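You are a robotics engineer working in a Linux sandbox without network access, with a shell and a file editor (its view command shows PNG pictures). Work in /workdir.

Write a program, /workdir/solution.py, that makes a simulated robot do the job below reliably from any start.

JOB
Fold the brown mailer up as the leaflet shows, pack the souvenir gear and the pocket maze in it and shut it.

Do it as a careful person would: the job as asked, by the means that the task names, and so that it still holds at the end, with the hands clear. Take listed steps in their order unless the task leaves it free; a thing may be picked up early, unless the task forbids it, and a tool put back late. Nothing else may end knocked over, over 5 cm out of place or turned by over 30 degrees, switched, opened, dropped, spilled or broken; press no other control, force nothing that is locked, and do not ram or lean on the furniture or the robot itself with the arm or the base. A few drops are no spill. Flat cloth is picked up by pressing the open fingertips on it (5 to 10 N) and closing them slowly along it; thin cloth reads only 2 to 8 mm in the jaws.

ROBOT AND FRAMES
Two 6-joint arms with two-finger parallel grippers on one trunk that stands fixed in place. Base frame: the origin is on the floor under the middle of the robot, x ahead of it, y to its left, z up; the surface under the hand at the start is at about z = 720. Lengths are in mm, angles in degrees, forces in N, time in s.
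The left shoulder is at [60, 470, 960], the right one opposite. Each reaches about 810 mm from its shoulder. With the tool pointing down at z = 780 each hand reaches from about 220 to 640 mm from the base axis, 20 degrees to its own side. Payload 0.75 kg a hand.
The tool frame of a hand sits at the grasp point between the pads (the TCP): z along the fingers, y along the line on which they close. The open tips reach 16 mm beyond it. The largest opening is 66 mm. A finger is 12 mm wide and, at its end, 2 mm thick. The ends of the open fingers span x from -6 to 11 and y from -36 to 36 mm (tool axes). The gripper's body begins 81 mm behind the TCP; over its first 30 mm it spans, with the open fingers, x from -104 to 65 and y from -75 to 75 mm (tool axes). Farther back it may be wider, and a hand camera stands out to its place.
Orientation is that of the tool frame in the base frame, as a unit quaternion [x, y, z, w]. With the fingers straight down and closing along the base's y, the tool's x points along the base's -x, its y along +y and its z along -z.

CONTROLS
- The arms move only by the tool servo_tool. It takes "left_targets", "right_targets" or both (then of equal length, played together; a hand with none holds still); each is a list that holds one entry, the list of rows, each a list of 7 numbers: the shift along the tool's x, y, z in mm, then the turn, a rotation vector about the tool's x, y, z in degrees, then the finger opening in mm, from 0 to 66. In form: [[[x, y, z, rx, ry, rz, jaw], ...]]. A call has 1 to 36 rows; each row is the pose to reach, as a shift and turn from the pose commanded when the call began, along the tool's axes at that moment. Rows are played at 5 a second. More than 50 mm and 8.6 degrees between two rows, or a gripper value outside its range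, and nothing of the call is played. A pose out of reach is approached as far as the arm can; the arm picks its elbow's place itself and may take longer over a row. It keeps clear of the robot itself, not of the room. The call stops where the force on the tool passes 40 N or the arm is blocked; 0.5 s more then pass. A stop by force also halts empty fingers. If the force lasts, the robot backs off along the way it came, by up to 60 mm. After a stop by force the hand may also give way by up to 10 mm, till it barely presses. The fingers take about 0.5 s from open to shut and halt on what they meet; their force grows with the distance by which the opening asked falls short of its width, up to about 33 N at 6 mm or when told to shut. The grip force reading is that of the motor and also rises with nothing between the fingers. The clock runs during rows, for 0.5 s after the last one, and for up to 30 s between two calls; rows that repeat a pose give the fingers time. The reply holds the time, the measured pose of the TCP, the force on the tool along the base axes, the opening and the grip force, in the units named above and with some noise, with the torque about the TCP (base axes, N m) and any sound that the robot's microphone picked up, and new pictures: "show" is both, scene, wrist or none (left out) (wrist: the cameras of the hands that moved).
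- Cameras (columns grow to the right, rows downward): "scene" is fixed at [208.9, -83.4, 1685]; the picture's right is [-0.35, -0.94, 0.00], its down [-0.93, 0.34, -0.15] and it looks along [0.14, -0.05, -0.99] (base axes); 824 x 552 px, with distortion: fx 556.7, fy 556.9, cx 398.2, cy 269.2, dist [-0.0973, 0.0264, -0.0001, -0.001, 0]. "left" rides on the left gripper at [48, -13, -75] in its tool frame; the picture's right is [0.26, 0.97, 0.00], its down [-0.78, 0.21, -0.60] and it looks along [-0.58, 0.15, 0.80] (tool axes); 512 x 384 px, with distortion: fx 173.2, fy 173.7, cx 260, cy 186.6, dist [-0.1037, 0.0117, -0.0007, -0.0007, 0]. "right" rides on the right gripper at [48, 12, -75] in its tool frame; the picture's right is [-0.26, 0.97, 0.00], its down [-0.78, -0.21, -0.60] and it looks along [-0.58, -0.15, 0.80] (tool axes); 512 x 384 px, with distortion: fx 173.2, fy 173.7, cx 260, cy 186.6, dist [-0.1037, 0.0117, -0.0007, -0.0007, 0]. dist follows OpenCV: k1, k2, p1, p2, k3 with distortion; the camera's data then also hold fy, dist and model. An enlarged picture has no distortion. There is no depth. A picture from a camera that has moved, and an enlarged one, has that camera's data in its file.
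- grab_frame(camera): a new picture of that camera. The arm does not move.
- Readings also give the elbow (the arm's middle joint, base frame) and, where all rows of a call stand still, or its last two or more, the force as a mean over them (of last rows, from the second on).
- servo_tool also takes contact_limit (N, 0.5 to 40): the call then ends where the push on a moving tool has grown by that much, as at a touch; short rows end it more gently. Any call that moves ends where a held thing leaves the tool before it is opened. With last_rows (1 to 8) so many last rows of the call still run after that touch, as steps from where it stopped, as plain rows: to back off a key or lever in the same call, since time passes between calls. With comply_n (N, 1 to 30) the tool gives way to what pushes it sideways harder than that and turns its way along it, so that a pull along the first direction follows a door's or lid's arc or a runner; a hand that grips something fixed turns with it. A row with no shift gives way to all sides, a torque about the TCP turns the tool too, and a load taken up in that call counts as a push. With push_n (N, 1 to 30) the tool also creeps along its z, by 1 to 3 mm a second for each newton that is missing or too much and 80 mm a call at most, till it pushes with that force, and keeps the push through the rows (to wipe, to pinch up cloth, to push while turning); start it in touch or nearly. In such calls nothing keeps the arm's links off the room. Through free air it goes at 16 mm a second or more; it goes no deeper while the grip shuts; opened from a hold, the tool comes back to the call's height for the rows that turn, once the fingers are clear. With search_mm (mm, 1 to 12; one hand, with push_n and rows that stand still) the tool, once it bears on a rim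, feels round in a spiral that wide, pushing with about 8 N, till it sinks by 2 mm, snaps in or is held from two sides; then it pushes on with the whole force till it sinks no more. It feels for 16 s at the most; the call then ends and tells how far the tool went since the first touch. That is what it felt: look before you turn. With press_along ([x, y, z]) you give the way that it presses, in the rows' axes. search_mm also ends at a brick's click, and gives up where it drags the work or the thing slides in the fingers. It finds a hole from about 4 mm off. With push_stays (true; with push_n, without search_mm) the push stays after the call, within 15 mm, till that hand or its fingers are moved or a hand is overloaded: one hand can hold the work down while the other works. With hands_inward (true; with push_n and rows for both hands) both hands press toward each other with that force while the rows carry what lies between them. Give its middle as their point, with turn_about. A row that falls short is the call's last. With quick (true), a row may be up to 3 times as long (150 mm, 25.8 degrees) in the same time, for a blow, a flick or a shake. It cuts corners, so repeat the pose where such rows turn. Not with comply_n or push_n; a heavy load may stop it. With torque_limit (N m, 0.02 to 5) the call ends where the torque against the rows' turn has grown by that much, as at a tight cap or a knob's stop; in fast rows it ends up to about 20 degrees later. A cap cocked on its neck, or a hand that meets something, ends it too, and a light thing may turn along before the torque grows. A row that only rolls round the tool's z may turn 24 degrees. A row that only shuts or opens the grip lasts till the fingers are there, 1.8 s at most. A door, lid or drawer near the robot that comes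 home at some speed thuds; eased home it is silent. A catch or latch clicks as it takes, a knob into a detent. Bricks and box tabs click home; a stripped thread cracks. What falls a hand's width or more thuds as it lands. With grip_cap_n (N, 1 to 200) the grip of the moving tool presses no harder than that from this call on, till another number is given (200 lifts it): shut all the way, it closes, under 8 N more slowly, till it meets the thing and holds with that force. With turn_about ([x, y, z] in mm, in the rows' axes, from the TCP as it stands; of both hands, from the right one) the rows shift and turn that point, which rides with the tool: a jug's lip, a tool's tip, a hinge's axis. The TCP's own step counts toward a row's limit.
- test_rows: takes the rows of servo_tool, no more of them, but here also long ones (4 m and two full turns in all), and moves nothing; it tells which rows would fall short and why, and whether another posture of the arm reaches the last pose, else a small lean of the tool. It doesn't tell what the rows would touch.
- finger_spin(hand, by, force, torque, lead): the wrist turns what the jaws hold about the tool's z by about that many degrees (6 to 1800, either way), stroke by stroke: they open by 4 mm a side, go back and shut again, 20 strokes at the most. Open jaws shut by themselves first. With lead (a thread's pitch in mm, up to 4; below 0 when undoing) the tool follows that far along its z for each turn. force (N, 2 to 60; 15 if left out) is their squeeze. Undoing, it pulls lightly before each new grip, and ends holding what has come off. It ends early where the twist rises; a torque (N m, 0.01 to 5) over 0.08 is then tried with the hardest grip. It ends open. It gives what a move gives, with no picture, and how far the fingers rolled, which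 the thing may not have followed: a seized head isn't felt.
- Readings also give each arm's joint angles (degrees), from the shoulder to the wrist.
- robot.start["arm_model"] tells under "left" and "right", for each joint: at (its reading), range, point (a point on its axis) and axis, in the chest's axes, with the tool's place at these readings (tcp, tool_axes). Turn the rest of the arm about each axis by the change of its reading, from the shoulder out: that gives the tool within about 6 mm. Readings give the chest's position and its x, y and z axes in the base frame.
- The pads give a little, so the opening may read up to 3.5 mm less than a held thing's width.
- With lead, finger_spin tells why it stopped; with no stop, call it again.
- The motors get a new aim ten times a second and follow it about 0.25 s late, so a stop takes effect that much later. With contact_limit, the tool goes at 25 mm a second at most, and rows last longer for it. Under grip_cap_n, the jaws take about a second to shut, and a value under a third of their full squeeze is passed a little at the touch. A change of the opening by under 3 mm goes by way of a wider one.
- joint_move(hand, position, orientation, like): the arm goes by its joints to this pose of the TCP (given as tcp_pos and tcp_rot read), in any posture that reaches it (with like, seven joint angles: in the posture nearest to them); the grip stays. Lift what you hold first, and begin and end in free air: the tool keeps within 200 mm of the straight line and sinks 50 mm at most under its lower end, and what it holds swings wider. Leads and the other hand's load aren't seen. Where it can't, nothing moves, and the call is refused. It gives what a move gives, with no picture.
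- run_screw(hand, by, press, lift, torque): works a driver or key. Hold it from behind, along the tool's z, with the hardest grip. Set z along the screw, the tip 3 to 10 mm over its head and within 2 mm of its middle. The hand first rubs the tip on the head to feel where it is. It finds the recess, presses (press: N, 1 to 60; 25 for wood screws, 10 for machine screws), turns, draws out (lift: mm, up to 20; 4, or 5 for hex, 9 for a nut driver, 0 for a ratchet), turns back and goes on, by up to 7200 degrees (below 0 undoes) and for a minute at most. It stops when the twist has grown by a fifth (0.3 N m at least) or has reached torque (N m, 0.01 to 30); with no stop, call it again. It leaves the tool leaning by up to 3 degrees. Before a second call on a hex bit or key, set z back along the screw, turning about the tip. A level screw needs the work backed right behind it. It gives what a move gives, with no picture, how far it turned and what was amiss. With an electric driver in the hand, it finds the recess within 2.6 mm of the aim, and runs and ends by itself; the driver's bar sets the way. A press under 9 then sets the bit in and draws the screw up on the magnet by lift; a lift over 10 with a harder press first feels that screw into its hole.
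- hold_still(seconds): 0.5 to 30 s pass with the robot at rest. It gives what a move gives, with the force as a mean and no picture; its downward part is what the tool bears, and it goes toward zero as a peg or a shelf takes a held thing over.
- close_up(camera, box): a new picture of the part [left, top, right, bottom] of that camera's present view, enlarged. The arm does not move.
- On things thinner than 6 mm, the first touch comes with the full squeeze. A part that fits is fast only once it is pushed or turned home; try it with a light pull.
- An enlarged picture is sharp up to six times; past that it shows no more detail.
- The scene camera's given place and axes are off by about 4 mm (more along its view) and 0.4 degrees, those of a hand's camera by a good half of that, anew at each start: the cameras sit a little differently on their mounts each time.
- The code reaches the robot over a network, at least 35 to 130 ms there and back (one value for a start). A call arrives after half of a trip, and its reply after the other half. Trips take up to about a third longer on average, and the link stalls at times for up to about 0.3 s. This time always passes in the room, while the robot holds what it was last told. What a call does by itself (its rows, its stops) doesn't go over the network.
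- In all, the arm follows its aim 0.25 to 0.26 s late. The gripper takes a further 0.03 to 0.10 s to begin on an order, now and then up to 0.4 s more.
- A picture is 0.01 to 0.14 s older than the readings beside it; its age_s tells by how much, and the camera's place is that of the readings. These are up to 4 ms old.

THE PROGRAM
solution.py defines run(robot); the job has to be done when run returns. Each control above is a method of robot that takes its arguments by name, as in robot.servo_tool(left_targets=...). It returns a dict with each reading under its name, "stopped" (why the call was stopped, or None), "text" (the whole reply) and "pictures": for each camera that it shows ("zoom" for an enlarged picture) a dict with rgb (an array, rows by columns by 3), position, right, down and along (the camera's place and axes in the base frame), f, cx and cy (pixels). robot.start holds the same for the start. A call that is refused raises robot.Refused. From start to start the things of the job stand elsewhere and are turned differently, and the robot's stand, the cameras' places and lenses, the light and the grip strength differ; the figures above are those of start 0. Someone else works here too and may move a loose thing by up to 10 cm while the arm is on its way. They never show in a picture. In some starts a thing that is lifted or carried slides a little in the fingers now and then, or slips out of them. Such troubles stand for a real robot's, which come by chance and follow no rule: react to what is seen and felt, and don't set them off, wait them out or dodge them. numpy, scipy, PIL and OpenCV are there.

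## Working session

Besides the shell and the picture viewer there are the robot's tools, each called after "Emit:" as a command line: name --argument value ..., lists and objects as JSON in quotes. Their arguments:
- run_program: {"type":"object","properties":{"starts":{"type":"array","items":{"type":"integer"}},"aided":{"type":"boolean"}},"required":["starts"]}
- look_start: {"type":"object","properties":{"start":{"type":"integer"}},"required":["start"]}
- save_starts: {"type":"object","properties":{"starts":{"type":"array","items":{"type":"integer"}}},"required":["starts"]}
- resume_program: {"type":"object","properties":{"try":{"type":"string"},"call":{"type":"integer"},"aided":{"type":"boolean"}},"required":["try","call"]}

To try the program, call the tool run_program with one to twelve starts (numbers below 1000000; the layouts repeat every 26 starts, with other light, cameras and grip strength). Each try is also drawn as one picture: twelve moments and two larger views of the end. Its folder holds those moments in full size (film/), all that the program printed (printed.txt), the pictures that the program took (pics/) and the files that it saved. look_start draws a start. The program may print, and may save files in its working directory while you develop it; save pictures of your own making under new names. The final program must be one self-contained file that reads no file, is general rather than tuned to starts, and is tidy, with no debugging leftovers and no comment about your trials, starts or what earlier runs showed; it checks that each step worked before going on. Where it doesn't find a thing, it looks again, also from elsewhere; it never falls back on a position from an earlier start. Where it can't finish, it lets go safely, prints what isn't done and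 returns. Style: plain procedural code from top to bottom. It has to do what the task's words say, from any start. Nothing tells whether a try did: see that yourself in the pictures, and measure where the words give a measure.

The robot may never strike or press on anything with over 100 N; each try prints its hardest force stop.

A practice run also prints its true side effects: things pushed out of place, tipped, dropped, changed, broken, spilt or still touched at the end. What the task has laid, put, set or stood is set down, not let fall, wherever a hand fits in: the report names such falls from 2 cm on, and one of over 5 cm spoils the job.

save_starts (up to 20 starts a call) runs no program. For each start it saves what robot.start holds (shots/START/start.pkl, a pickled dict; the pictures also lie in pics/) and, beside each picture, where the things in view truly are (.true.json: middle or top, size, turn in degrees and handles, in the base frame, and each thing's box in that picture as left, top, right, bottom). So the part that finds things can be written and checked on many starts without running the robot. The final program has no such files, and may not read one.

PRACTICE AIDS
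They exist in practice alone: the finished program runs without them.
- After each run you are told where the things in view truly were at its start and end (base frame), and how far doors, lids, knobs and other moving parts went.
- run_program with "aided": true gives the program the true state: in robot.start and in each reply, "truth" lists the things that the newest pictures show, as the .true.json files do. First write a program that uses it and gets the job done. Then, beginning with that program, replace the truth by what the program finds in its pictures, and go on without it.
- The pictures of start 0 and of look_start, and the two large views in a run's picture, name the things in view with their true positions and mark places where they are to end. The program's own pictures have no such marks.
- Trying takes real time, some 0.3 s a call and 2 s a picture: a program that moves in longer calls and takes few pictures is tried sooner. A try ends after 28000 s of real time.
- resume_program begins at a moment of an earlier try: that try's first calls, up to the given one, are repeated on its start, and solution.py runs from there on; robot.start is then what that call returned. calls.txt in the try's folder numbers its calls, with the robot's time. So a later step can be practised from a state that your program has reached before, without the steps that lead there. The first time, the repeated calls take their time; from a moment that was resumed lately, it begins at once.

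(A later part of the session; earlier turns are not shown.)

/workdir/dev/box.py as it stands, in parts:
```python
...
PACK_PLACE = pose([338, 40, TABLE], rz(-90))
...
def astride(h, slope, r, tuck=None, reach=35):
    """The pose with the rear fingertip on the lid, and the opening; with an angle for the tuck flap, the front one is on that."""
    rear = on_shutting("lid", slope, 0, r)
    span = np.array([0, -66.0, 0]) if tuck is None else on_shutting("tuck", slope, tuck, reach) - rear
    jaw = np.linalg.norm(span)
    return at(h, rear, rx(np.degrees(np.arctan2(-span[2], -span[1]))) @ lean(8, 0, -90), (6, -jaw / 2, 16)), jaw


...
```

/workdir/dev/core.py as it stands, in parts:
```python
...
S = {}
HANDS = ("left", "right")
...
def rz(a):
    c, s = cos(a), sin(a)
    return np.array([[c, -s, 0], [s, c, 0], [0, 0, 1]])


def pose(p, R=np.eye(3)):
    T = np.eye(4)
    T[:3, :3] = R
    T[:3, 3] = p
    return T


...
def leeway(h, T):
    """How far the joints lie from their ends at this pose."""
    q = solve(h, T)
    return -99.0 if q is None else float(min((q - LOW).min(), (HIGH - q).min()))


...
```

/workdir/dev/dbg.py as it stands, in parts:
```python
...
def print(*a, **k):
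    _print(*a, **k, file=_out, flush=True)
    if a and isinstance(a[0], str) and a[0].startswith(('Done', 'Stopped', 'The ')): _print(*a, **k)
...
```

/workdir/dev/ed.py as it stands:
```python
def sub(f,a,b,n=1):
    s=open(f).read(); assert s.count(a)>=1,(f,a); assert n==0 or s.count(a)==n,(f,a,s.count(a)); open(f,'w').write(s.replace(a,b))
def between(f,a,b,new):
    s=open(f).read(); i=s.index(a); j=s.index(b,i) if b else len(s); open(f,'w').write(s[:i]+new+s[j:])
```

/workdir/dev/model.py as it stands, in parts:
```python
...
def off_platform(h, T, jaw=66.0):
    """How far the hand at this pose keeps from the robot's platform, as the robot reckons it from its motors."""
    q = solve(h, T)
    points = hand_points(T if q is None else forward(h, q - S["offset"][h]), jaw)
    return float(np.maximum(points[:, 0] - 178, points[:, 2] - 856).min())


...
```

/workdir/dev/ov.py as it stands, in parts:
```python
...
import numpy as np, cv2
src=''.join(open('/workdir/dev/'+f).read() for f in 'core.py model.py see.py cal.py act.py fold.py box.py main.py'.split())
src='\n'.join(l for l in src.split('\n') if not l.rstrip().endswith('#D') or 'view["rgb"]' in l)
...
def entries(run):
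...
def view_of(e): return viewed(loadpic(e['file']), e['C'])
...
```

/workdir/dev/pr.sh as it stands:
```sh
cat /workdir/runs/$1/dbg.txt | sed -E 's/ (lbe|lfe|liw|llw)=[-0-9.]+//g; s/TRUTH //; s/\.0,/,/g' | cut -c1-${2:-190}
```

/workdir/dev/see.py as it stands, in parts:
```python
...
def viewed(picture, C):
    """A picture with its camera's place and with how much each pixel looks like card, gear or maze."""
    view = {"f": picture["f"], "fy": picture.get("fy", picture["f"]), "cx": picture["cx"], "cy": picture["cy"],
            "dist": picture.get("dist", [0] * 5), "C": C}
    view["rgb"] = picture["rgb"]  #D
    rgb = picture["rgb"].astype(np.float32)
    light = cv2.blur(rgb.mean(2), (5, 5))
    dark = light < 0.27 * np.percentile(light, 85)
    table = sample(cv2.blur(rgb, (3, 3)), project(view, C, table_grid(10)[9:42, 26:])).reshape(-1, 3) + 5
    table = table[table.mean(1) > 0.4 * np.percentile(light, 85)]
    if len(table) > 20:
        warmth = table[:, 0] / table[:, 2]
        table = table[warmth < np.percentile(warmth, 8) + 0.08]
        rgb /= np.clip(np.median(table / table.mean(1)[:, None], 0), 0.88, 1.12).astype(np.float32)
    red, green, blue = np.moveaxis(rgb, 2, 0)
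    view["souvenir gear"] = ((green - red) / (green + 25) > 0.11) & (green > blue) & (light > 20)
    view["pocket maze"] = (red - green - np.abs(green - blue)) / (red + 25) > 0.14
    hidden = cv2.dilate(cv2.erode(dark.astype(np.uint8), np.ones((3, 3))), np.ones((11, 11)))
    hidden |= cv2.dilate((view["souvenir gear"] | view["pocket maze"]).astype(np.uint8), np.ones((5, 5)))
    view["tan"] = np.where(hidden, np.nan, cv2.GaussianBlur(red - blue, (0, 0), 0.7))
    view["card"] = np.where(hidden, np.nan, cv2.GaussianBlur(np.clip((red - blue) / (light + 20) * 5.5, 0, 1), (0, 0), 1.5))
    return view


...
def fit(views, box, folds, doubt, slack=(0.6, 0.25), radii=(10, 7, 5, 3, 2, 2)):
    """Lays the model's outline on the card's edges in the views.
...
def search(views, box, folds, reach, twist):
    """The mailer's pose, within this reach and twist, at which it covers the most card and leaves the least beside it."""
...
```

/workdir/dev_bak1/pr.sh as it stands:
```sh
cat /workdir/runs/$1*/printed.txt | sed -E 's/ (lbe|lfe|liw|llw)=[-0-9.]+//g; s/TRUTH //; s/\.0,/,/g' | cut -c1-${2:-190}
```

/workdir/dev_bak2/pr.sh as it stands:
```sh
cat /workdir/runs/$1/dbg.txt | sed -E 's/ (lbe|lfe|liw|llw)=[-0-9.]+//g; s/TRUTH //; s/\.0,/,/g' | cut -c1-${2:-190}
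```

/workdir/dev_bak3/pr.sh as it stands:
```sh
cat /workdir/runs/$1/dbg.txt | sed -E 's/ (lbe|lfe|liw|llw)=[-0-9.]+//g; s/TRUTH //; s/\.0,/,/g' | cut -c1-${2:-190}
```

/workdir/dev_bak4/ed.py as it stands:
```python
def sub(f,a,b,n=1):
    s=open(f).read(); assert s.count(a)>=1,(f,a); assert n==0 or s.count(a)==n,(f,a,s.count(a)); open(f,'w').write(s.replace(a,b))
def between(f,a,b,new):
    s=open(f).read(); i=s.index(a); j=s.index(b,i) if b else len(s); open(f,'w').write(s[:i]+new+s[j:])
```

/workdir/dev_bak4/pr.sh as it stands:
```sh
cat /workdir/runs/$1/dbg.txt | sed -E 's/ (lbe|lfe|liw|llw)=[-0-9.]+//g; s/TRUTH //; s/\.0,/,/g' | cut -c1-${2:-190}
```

```bash
cd /workdir/dev; cat > q4.py <<'EOF'
from ov import *
import sys
from multiprocessing import Pool
def one(run):
    out=[]
    L=entries(run)
    for i,e in enumerate(L):
        if 'survey' in e['by'] and e['folds'].get('left top',0)>70 and e['by'][2] in ('hold_wall','fold_wing','lower_lid','fold_tuck','lies_inside','lies_at'):
            t=e['truth'].get('brown mailer')
            if not t or t['n']!=e['n'] or e['folds'].get('lid',0)>35: continue
            v=view_of(e)
            b,f,c,s,_=fit([v],e['box'],e['folds'],{"place":8,"turn":3,"back":3})
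            out.append((run,e['n'],e['h'],e['by'][2],s,*(b[:2,3]-t['centre'][:2]),np.degrees(np.arctan2(b[1,0],b[0,0]))-t['yaw']))
    return out
runs='073_start10 073_start5 073_start2 073_start0 073_start3 073_start4 073_start8 073_start11 073_start14 073_start17 073_start18 070_start1 070_start16 070_start25'.split()
with Pool(2) as p: R=p.map(one,runs)
pickle.dump(R,open('/tmp/q4_%s.pkl'%sys.argv[1],'wb'))
for r in R:
    s=r[0][0][4:]
    for h in HANDS:
        a=np.array([x[4:] for x in r if x[2]==h and x[1]<r[0][1]+125])
        s+=' | %s n%d sh %.2f/%.2f x %.1f±%.1f y %.1f±%.1f a %.1f±%.1f'%(h[0],len(a),a[:,0].min(),a[:,0].mean(),*np.c_[a.mean(0),a.std(0)][1:].ravel())
    print(s)
EOF
time python q4.py old
cat > /tmp/e1.py <<'EOF'
import sys; sys.path.insert(0,'/workdir/dev')
from ed import *
sub('see.py','''    dark = light < 0.27 * np.percentile(light, 85)
''','''    bright = np.percentile(light, 85)
''')
sub('see.py','''0.4 * np.percentile(light, 85)]''','''0.4 * bright]''')
sub('see.py','''    hidden = cv2.dilate(cv2.erode(dark''','''    dark = (light < 0.27 * bright) & (cv2.blur(red - blue, (5, 5)) < 0.2 * (light + 20))
    hidden = cv2.dilate(cv2.erode(dark''')
EOF
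python /tmp/e1.py; python q4.py new
```

```text
start10 | l n3 sh 0.97/0.98 x 7.7±0.4 y -0.1±0.3 a -0.6±0.4 | r n6 sh 0.77/0.89 x 8.3±0.3 y 2.6±2.2 a -0.2±1.0
start5 | l n2 sh 0.92/0.96 x -1.2±0.1 y 3.4±0.1 a -0.4±0.0 | r n7 sh 0.73/0.87 x -0.3±0.4 y 7.7±0.2 a 0.1±0.3
start2 | l n3 sh 0.92/0.94 x 0.9±0.4 y 2.0±0.2 a -0.6±0.2 | r n6 sh 0.70/0.91 x 1.8±0.1 y 3.7±1.1 a 0.1±0.5
start0 | l n4 sh 0.94/0.96 x -2.6±0.2 y 1.7±1.7 a -0.1±0.3 | r n6 sh 0.91/0.95 x -3.3±0.6 y 3.2±0.3 a 0.7±0.3
start3 | l n4 sh 0.99/0.99 x 0.9±0.6 y 1.9±1.0 a -0.7±0.4 | r n6 sh 0.88/0.94 x 1.1±0.5 y 4.5±0.5 a 0.2±0.4
start4 | l n3 sh 0.91/0.93 x -0.3±0.8 y 2.2±0.5 a -1.1±0.2 | r n6 sh 0.93/0.96 x 0.8±0.7 y 3.6±0.5 a -0.2±0.4
start8 | l n3 sh 0.98/0.99 x 2.4±0.5 y -4.3±0.2 a -1.3±0.2 | r n6 sh 0.68/0.91 x 3.5±0.5 y -2.2±0.5 a -0.6±0.4
start11 | l n3 sh 0.97/0.98 x -2.5±0.4 y 1.8±0.6 a -0.6±0.2 | r n6 sh 0.84/0.94 x -0.3±0.3 y 1.4±0.5 a 0.1±0.2
start14 | l n4 sh 0.96/0.98 x -4.8±0.6 y 0.5±0.5 a -0.4±0.3 | r n6 sh 0.88/0.93 x -3.6±0.2 y 1.6±0.4 a 0.0±0.3
start17 | l n2 sh 0.98/0.99 x 6.0±0.0 y 3.1±0.1 a -0.0±0.4 | r n6 sh 0.88/0.94 x 6.3±0.4 y 3.7±0.8 a 0.9±0.4
start18 | l n4 sh 0.97/0.98 x -4.2±0.3 y -3.8±1.3 a -0.5±0.3 | r n6 sh 0.87/0.96 x -2.8±0.3 y -1.9±0.2 a 0.2±0.3
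start1 | l n3 sh 0.93/0.96 x -0.8±0.5 y -0.6±0.2 a -0.5±0.4 | r n6 sh 0.74/0.93 x -0.9±0.5 y 3.2±0.5 a -0.1±0.2
start16 | l n3 sh 0.88/0.92 x 1.9±0.2 y 2.8±0.4 a -0.5±0.3 | r n6 sh 0.83/0.91 x 1.6±0.3 y 5.0±0.7 a 0.3±0.5
start25 | l n4 sh 0.98/0.99 x -1.7±0.5 y -0.2±1.5 a -0.7±0.3 | r n6 sh 0.87/0.96 x 0.6±0.5 y 0.4±0.4 a -0.3±0.2
start10 | l n3 sh 0.97/0.97 x 7.6±0.4 y -0.1±0.2 a -0.7±0.5 | r n6 sh 0.80/0.88 x 8.4±0.3 y 3.9±0.7 a 0.3±0.2
start5 | l n2 sh 0.92/0.96 x -1.2±0.1 y 3.4±0.1 a -0.4±0.0 | r n7 sh 0.81/0.90 x -0.1±0.5 y 7.9±0.2 a 0.1±0.3
start2 | l n3 sh 0.92/0.94 x 0.9±0.4 y 2.0±0.2 a -0.6±0.2 | r n6 sh 0.67/0.86 x 1.8±0.2 y 3.7±0.8 a 0.1±0.5
start0 | l n4 sh 0.94/0.96 x -2.6±0.2 y 1.7±1.7 a -0.1±0.3 | r n6 sh 0.90/0.94 x -3.3±0.6 y 3.4±0.3 a 0.7±0.3
start3 | l n4 sh 0.99/0.99 x 0.8±0.6 y 1.9±1.1 a -0.7±0.4 | r n6 sh 0.92/0.95 x 1.3±0.5 y 4.9±0.6 a 0.2±0.4
start4 | l n3 sh 0.91/0.93 x -0.3±0.9 y 2.2±0.5 a -1.1±0.2 | r n6 sh 0.90/0.93 x 0.9±0.7 y 3.7±0.2 a -0.2±0.3
start8 | l n3 sh 0.97/0.98 x 2.3±0.5 y -4.3±0.2 a -1.4±0.2 | r n6 sh 0.69/0.86 x 3.6±0.4 y -2.0±0.6 a -0.6±0.4
start11 | l n3 sh 0.97/0.98 x -2.5±0.4 y 1.8±0.6 a -0.6±0.2 | r n6 sh 0.88/0.94 x -0.0±0.4 y 1.7±0.3 a 0.2±0.2
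start14 | l n4 sh 0.93/0.96 x -4.7±0.6 y 0.6±0.4 a -0.4±0.4 | r n6 sh 0.90/0.92 x -3.5±0.2 y 1.9±0.5 a 0.1±0.3
start17 | l n2 sh 0.99/0.99 x 6.0±0.1 y 3.2±0.1 a 0.0±0.3 | r n6 sh 0.93/0.94 x 6.3±0.5 y 3.9±0.9 a 1.0±0.4
start18 | l n4 sh 0.95/0.97 x -4.3±0.1 y -3.7±1.2 a -0.5±0.3 | r n6 sh 0.90/0.95 x -2.5±0.2 y -1.5±0.3 a 0.3±0.3
start1 | l n3 sh 0.91/0.95 x -0.8±0.5 y -0.6±0.2 a -0.5±0.4 | r n6 sh 0.83/0.93 x -1.0±0.4 y 3.3±0.5 a 0.0±0.2
start16 | l n3 sh 0.88/0.91 x 1.9±0.2 y 2.8±0.3 a -0.4±0.3 | r n6 sh 0.84/0.91 x 1.7±0.3 y 5.2±0.6 a 0.3±0.5
start25 | l n4 sh 0.98/0.99 x -1.7±0.5 y -0.2±1.5 a -0.7±0.3 | r n6 sh 0.88/0.95 x 0.7±0.5 y 0.7±0.2 a -0.3±0.2
real	0m22.049s
user	0m40.429s
sys	0m0.381s
```

```bash
cd /workdir; for d in runs/070_start{1,6,7,9,12,15,16,25} runs/073_start*; do echo -n "${d##*/0} "; sed -n '/MARK raised/,/MARK closed/p' $d/dbg.txt | grep -A1 "^swept\|^squeezed\|^rocked\|^pressed\|click" | grep "^swept\|^squeezed\|^rocked\|^pressed\|click\| r tip" | head -12 | python3 -c "
import sys,re
o=[]
for l in sys.stdin:
    if 'click' in l: o.append('CL%d'%l.count('click'))
    elif l.startswith(' r tip'): o.append(re.sub(r'\s+',' ',re.search(r'err \[(.*?)\]',l).group(1)).strip().replace(' ',',')+' j'+l.split(' w ')[1].split()[0] if o and o[-1].startswith(('sq','ro')) else '')
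    else: o.append(l[:2]+' '+'/'.join(m.group(1) for k in ('riw','rwt') for m in [re.search(k+'=([-0-9]+)',l)] if m))
print(' '.join(x for x in o if x))
"; done
```

```text
70_start1 sw 45/74 sq 108/69 -1.9,0.6,1.3 j12.0 CL2 ro 100/79 0.5,0.5,-0.5 j9.3 pr 96/82
70_start6 sw 58/65 sq 110/69 -1.2,0.5,0.5 j8.3 ro 107/73 -0.3,0.1,-1.2 j9.4 pr 100/78 sq 102/77 -0.7,1.2,-0.6 j8.4 ro 102/78 0.1,0.6,-2. j9.5 CL2
70_start7 sw 59/66 sq 110/70 -0.2,-0.,0.6 j8.2 ro 102/77 0.3,0.,-0.8 j8.9 CL2 pr  pr 98/80
70_start9 sw 57/68 sq 109/70 -1.7,-1.9,0.1 j8.5 ro 102/77 -0.8,-1.9,-0.7 j9.2 CL2 pr  pr 98/80
70_start12 sw 48/72 sq 108/71 -1.1,3.7,2.4 j9.1 CL2 ro 99/80 -0.4,2.5,0.5 j9.3 pr 96/82
70_start15 sw 53/71 sq 108/71 -0.5,0.2,-1.4 j8.5 CL2 ro 100/80 0.8,-0.7,-3. j9.5 pr 95/83
70_start16 sw 54/69 sq 108/71 -0.4,2.,0.1 j8.4 ro 102/78 0.8,0.1,-0.9 j9.5 CL2 pr  pr 97/81
70_start25 sw 55/70 sq 109/70 -1.3,0.5,0.9 j8.2 ro 101/78 -0.7,0.3,-1.3 j9.6 CL2 pr  pr 97/81
73_start0 sw 54/68 sq 109/71 -1.2,0.5,1.2 j8.5 CL2 ro 99/80 -0.5,0.5,-0.6 j9.3 pr 98/81
73_start10 sw 54/65 sq 109/70 -1.4,0.9,0.3 j8.5 ro 106/73 -0.9,1.,-1.3 j9.3 CL2 pr  pr 99/80
73_start11 sw 39/81 sq 109/71 -1.6,0.8,1.8 j8.8 CL2 ro 100/80 -0.9,0.8,-0.4 j9.5 pr 96/82
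73_start13 sw 57/68 sq 110/70 -0.9,-1.,-0.9 j8.5 ro 107/72 -0.1,-1.8,-2.1 j9.5 sw 77/40 sw 77/40 sw 77/39
73_start14 sw 50/75 sq 108/71 -0.7,0.2,0.9 j8.7 CL2 ro 100/80 0.5,-0.7,-1.4 j9.2 pr 95/83
73_start17 sw 52/71 sq 108/71 -1.4,-1.9,1.8 j8.1 CL2 ro 100/79 -0.7,-1.8,-0. j9.5 pr 96/82
73_start18 sw 53/72 sq 108/72 -1.2,-1.4,-1.3 j8.5 CL2 ro 100/79 -0.5,-1.7,-2.9 j9.4 pr 97/81
73_start2 sw 60/72 sq 109/70 -0.9,-0.,0.5 j8.4 CL2 ro 99/80 -0.1,-0.2,-1.3 j9.4 pr 98/81
73_start3 sw 53/68 sq 108/71 -0.5,-0.5,0.5 j8.7 CL2 ro 100/80 0.2,-0.4,-1.2 j9.3 pr 97/81
73_start4 sw 60/70 sq 109/70 -1.2,0.9,-1.6 j8.5 ro 101/79 -0.2,-0.4,-2.9 j9.5 CL2 pr  pr 97/82
73_start5 sw 48/75 sq 108/71 0.7,1.3,0.5 j8.6 CL2 ro 100/79 1.3,1.3,-1.6 j9.2 pr 95/83
73_start8 sw 54/67 sq 109/70 -0.7,0.3,0.3 j8.5 CL2 ro 100/79 0.1,0.,-1.3 j9.1 pr 99/79
```

```bash
cd /workdir; for s in 2 4 14 17 10; do echo == $s; grep -B2 -A1 "^resync" runs/073_start$s/dbg.txt | cut -c1-130; done; echo; sh dev/pr.sh 073_start3 170 | grep -B12 -A14 "^stopped"; sed -n 420,426p runs/073_start13/calls.txt | cut -c1-260
```

```text
== 2
turned TRUTH [339.0, 35.0, 721.0] -89.0 0 fw=90.7 lbe=90.0 lfe=90.0 liw=96.3 llw=14.6 low=90.4 lwt=83.0 rbe=89.4 rwt=81.8 tf=122.8
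 r tip [ 49.8  43.  146.9] err [-2.2 -2.1 -0.5] rot [-0.3  0.3  0.2] F [ 4.1 -6.2  6. ] w 2.2 24.0
resync right 5.121716121935345
   then 5.618136969775469
--
squeezed TRUTH [340.0, 33.0, 722.0] -89.0 0 bw=83.4 lbe=90.0 lfe=90.0 liw=96.2 llw=14.6 low=90.4 lwt=83.0 l=-3.4 rbe=89.4 rlw=159.
 r tip [ 43.4  63.3 118.5] err [0.5 0.3 0. ] rot [0.4 0.1 0.2] F [ 6.4 -7.5  2.9] w 18.9 0.0
resync right 5.202804466649868
   then 6.7772000388454865
== 4
  fit left 0.99 [297.8 106.5] -89.1 moved [-2.7 -1.1] 
press r tip [ 64.1 -30.    2.5] err [-3.9  1.   0.1] rot [ 0.   0.7 -0.1] F [-1.7 -0.9 23.4] w 0.1 23.9
resync right 5.827602840933504
   then 3.0976055666624958
--
survey TRUTH [344.0, 38.0, 721.0] -88.0 0 bw=83.2 fw=90.0 llw=93.9 lwt=81.9 rbe=91.0 rfe=90.6 riw=96.6 rlw=92.1 row=90.5 rwt=82.7 
detour left [3, 17] 17
resync left 5.01292763718215
   then 10.349540073429727
== 14
lid (-1, 67) TRUTH [341.0, 41.0, 721.0] -86.0 0 fw=89.1 lfe=89.5 liw=96.3 llw=92.4 lwt=83.0 l=91.3 rbe=89.5 riw=95.2 rlw=92.8 row=
 l tip [-13.6 -46.8  58.9] err [-2.1  1.8 -1.8] rot [ 0.2  0.2 -0. ] F [ 0.7  2.6 11.9] w 65.8 0.1
resync right 19.542331609100426
   then 10.143665653402572
== 17
lid (-1, 67) TRUTH [334.0, 37.0, 721.0] -90.0 0 fw=89.1 lfe=89.4 liw=95.9 llw=93.4 low=89.6 lwt=83.3 l=91.3 riw=96.8 rlw=93.8 row=
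 l tip [-13.5 -47.7  60.1] err [-2.   1.  -0.7] rot [ 0.1  0.1 -0.1] F [-1.1  1.6 12.9] w 65.9 0.6
resync right 19.00206003132806
   then 9.875946190625038
== 10
 l tip [-107.1   53.1    1.7] err [-1.3  0.8 -0.7] rot [ 0.3  0.3 -0.7] F [-13.    0.4  15.9] w 0.1 19.8
 r tip [  48.1 -154.1    2.4] err [9.1 4.6 0. ] rot [ 0.2 -0.  -1.1] F [ 5.4  9.4 10.5] w 0.0 20.1
resync right 5.659465705064209
   then 4.2761436366258785
--
  fit left 0.91 [381.5  38.7] -91.9 moved [ 0.7 -2.3] b=73.7 li=15.0
survey TRUTH [373.0, 36.0, 721.0] -92.0 0 bw=73.5 fw=90.7 lbe=78.4 lfe=82.5 llw=15.3 rbe=77.8 rfe=82.7 riw=14.0
resync left 5.333270574208682
   then 4.38033551932558

  fit right 0.98 [370.1  32.6] -90.0 moved [ 0.2 -1. ] 
shut j65.2 g6.1 F[ 8.1 -4.9 23.6] [369, 30, 722.0] -90.0 0 bw=41.8
rolled j58.7 g12.4 F[12.  -5.8 25.2] [369, 30, 722.0] -90.0 0 bw=41.8 riw=37.6 rwt=3.1
  fit right 0.90 0.90 [370.4  33.2] -90.1 moved [-0.5  0.3] ri=16.9
survey [369, 31, 722.0] -90.0 0 bw=41.8 riw=15.6
  fit left 0.97 [371.8  34. ] -90.1 moved [-0.8  1.4] 
shut j64.5 g5.3 F[-6.7 -5.6 25.3] [370, 31, 722.0] -90.0 0 bw=41.8 riw=15.6
rolled j58.6 g11.2 F[-6.6 -4.2 25.3] [370, 31, 722.0] -90.0 0 bw=41.8 lwt=4.6 riw=15.6
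  fit left 0.90 0.90 [371.3  34.5] -90.2 moved [-0.5 -0.5] li=12.9
survey [369, 31, 722.0] -90.0 0 bw=41.8 riw=15.5
  fit left 0.99 [372.1  33.6] -90.2 moved [0.9 0.8] 
shut j61.9 g7.4 F[-5.4 -3.2 20.6] [369, 31, 721.0] -90.0 0 bw=41.8
stopped: 189 stopped in row 25 (left hand): the force on the tool passed its limit at 40 N (the readings are from after the stop); the commanded pose is now the measured 
The step broke off: stopped in row 25 (left hand): the force on the tool passed its limit at 40 N (the readings are from after the stop); the commanded pose is now the me
  fit left 0.91 0.91 [373.2  33.4] -89.9 moved [0.2 1.1] f=9.9
survey [371, 30, 721.0] -90.0 0 bw=41.8 fw=9.2 riw=15.4
 None None None 
MARK pried call 199 t 352.9
press r tip [65.9 26.3  3.1] err [-0.1  1.3  0.7] rot [-0.   0.2 -0.3] F [ 6. -4. 28.] w 0.2 19.2
  fit left 0.95 [374.6  32.5] -89.8 moved [0.9 1.4] f=9.8
touch j65.9 g0.4 F[-8.2 -7.3  3.1] [371, 30, 721.0] -90.0 0 bw=41.8 fw=8.4 riw=15.4
 l tip [-50.2 -77.2   3.9] err [-0.2 -4.9 -1.1] rot [-0.4  0.3 -0.4] F [-8.2 -7.3  3.1] w 65.9 0.4
top j65.9 g0.9 F[-8.4 -8.7 10.2] [375, 32, 721.0] -92.0 0 bw=41.8 fw=139.2 rfe=-7.7 riw=15.4
  fit left 0.90 0.64 [376.6  35. ] -91.8 moved [-2.5  2. ] f=80.9 b=41.5
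survey [375, 32, 721.0] -92.0 0 bw=41.7 fw=82.8 riw=15.4
press r tip [136.7  -3.6   3.3] err [-1.3  1.4  0.9] rot [ 0.3  0.1 -0.1] F [ 4.9 -3.9 25.2] w 0.2 19.1
 l tip [-66.5  18.6  36. ] err [-0.5  9.4  8.1] rot [ 0.9 -0.7  1.1] F [-0.7  3.3  8. ] w 0.0 18.6
420 820.1 s grab_frame
421 822.6 s hold_still
422 825.7 s servo_tool
423 826.8 s servo_tool
424 828.3 s servo_tool
425 830.1 s servo_tool
426 837.8 s servo_tool
```

```bash
cd /workdir; for d in runs/070_start* runs/073_start*; do echo -n "${d##*/0} "; sed -n '/MARK centred/,/MARK pried/p' $d/dbg.txt | grep "^shut\|^rolled\|^stopped" | tail -n +5 | sed -E 's/TRUTH.*bw=[0-9.]+//; s/(liw|llw|riw|lwt|rwt)=[-0-9.]+//g; s/ +/ /g; s/stopped in row/row/; s/\(left.*//' | tr '\n' '|'; echo; done | cut -c1-220
```

```text
70_start0 shut j61.8 g4.7 F[-5.9 -3.8 24.2] |stopped: 216 row 24 |shut j61.5 g8.6 F[-3.9 -3.1 20.7] fw=7.0 |rolled j56.0 g11.8 F[-5.8 -9.4 24.6] fw=42.3 |
70_start1 shut j62.4 g6.5 F[-6.4 -3.8 22.3] |rolled j55.4 g12.8 F[ -9.7 -10.1 24.8] fw=35.7 |
70_start10 shut j61.5 g7.9 F[-2.2 -3.5 16.2] |rolled j45.4 g0.0 F[-3.2 -3.4 14.7] fw=2.8 |shut j61.8 g7.2 F[-5.3 -3. 20.7] fw=3.2 |rolled j55.6 g12.9 F[-6.3 -8.9 22.3] fw=37.6 |
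70_start12 shut j60.8 g8.9 F[-4.1 -2.2 19.6] |rolled j56.1 g13.1 F[-4.8 -8.9 23.9] fw=35.5 |
70_start15 shut j61.8 g6.7 F[-6. -4.7 23.5] |rolled j45.1 g0.0 F[-3.1 -3.1 19.4] fw=5.3 |shut j60.2 g6.5 F[-4. -2.8 24.3] fw=6.4 |rolled j56.2 g11.6 F[-7.1 -7.6 24.5] fw=42.0 |
70_start16 shut j61.8 g6.5 F[-8.2 -5. 22.9] |rolled j45.2 g0.0 F[-5. -5.4 21.1] fw=5.4 |shut j61.9 g4.9 F[-6.3 -4.4 21.3] fw=6.2 |rolled j56.0 g12.0 F[-10.3 -11. 25. ] fw=41.9 |
70_start25 shut j61.4 g4.7 F[-0.4 -2.2 22.1] |rolled j49.4 g0.0 F[-4.9 -5.7 20.8] fw=5.7 |shut j62.1 g7.7 F[-1.4 -2.6 25.4] fw=6.5 |rolled j55.9 g11.1 F[-9. -9.7 25.5] fw=42.3 |
70_start6 shut j62.6 g5.1 F[-6.6 -4.9 24.1] |rolled j56.0 g12.8 F[-8.4 -9.1 25.5] fw=35.8 |
70_start7 shut j62.7 g6.6 F[-0.5 -1.7 21. ] |rolled j56.0 g10.1 F[-6.2 -8.7 23.1] fw=35.6 |
70_start9 shut j62.7 g8.6 F[-4.4 -3.1 20.9] |rolled j55.5 g13.1 F[-7.7 -9.8 24.4] fw=35.8 |
73_start0 shut j61.9 g5.2 F[-3. -2.3 24.2] |rolled j45.8 g0.0 F[-4.2 -4.5 21.7] fw=6.7 |shut j60.9 g8.3 F[-3.9 -3.5 23.3] fw=7.4 |rolled j55.7 g11.9 F[-5.7 -6.7 24.5] fw=43.2 |
73_start10 shut j60.3 g6.9 F[-7.7 -4.2 24.3] |rolled j45.4 g0.0 F[-4.6 -5.6 21. ] fw=3.3 |shut j61.1 g6.9 F[-6.7 -5.5 21.7] fw=5.4 |rolled j56.2 g11.5 F[ -8.4 -10.6 24. ] fw=41.0 |
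73_start11 shut j62.6 g5.6 F[-5.4 -2.8 26.1] |rolled j44.6 g0.0 F[-4. -4.9 21.7] fw=5.6 |shut j65.6 g6.6 F[-5.3 -5.3 28.2] fw=6.5 |rolled j55.9 g12.7 F[ -8.6 -11.2 26.7] fw=42.4 |
73_start13 shut j62.7 g8.9 F[-6.8 -5.7 22.9] |rolled j55.4 g13.0 F[-8.5 -9.6 24.6] fw=35.8 |
73_start14 shut j61.9 g7.7 F[-5.3 -1.5 20.7] |rolled j56.4 g10.5 F[-8.6 -9. 23.5] fw=35.4 |
73_start17 shut j61.2 g8.7 F[-7. -5.3 23.7] |rolled j56.0 g12.9 F[-10.7 -10.7 25.4] fw=35.4 |
73_start18 shut j62.4 g5.0 F[-3.7 -3.9 21.6] |rolled j56.1 g13.2 F[-6.1 -7.5 24.1] fw=35.4 |
73_start2 shut j65.7 g7.1 F[-7.4 -6.1 30.6] |rolled j55.8 g11.6 F[-11.3 -10.8 26.5] fw=35.0 |
73_start3 shut j61.9 g7.4 F[-5.4 -3.2 20.6] |stopped: 189 row 25 |
73_start4 shut j61.6 g6.6 F[-1.4 -1.9 23. ] |rolled j45.8 g0.1 F[-5.5 -6.9 18.7] fw=6.8 |shut j61.6 g6.3 F[-2.1 -1. 22.1] fw=7.1 |rolled j55.7 g12.5 F[ -9.2 -10. 24.9] fw=42.8 |
73_start5 shut j61.3 g8.7 F[-4.9 -3.2 21. ] |rolled j56.1 g11.5 F[-7.7 -9.8 23.1] fw=35.6 |
73_start8 shut j62.1 g7.1 F[-7.3 -4.7 23.1] |rolled j55.6 g12.4 F[-9. -9.5 25. ] fw=35.4 |
```

```bash
cd /workdir; for d in runs/070_start* runs/073_start*; do sed -n '/MARK packed/,/MARK creased/p' $d/dbg.txt | grep "^press" | head -2 | sed -E 's/.*press (.) tip.*err \[([^]]*)\].*/\1 \2/' | tr '\n' '|'; done | sed -E 's/ +/ /g' | fold -w 200; echo; cd dev; cat > q5.py <<'EOF'
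from ov import *
S['offset']={h:np.zeros(6) for h in HANDS}
for dx,dy,da in ((0,0,0),(-15,0,0),(20,0,0),(0,15,5),(0,-15,-5)):
    S['box']=pose([dx,dy,0])@PACK_PLACE@pose([0,0,0],rz(da)); S['folds']={}
    out=[]
    for s in (36,44,50):
        st=[(s,82),(s,68,62),(s,65,88),(s,65,118)]
        out.append([(round(leeway('left',astride('left',*x)[0])),round(off_platform('left',*astride('left',*x)))) for x in st])
    print(out)
EOF
python q5.py
```

```text
l 1.5 0.6 -0.2|r -3.1 0.4 3.1|l 1.8 0.8 1.4|r -1.6 0.4 1.6|l 1.3 0.7 1.9|r -3.6 0.7 2.3|l 2.4 3.8 1.2|r -2.7 0.4 3.3|l 2.8 0.8 2.9|r -1.7 2.6 1.6|l 2.7 1.1 2.5|r -2.8 0.5 1.4|l 3.7 1. 2.1|r -3.1 2. 3.
 |l 1.8 0.2 2.1|r -2.7 2.6 2.6|l 1.7 0.8 2. |r -2.3 0.9 2.1|l 0.8 0.4 0.4|r -0.7 0.7 -2.5|l 1.3 1. 2.3|r -1.8 1.1 1.8|l 2.3 0.5 1.3|r -1.7 2.7 2.4|l 2.1 0.7 1.9|r -2.9 0.9 2.5|l 1.9 2.3 2.3|r -1.8 0.7
 0.3|l -0.4 0.5 -1. |r -3.5 3.2 3.2|l 2.6 -0.4 1.2|r -2.7 1.6 3.2|l 1.3 -0.9 -0.4|r -2.1 0.6 2.5|l 2.5 0.4 1.6|r -2.3 3. 4.3|l 2.6 1.3 2.8|r -2.6 0.6 2.2|
[[(40, 53), (36, 62), (39, 47), (35, 33)], [(40, 60), (33, 82), (37, 66), (40, 50)], [(40, 67), (30, 97), (34, 81), (38, 64)]]
[[(41, 38), (38, 60), (40, 40), (35, 22)], [(41, 45), (35, 76), (38, 61), (40, 38)], [(41, 52), (32, 90), (36, 76), (40, 52)]]
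[[(38, 63), (34, 79), (37, 65), (36, 48)], [(38, 71), (31, 100), (35, 86), (38, 67)], [(38, 77), (28, 117), (32, 101), (37, 82)]]
[[(41, 48), (38, 62), (40, 45), (36, 32)], [(42, 56), (36, 82), (39, 62), (41, 48)], [(42, 62), (33, 95), (37, 78), (40, 63)]]
[[(38, 53), (34, 63), (37, 48), (35, 34)], [(38, 60), (30, 84), (34, 67), (38, 52)], [(38, 66), (27, 100), (32, 82), (36, 66)]]
```

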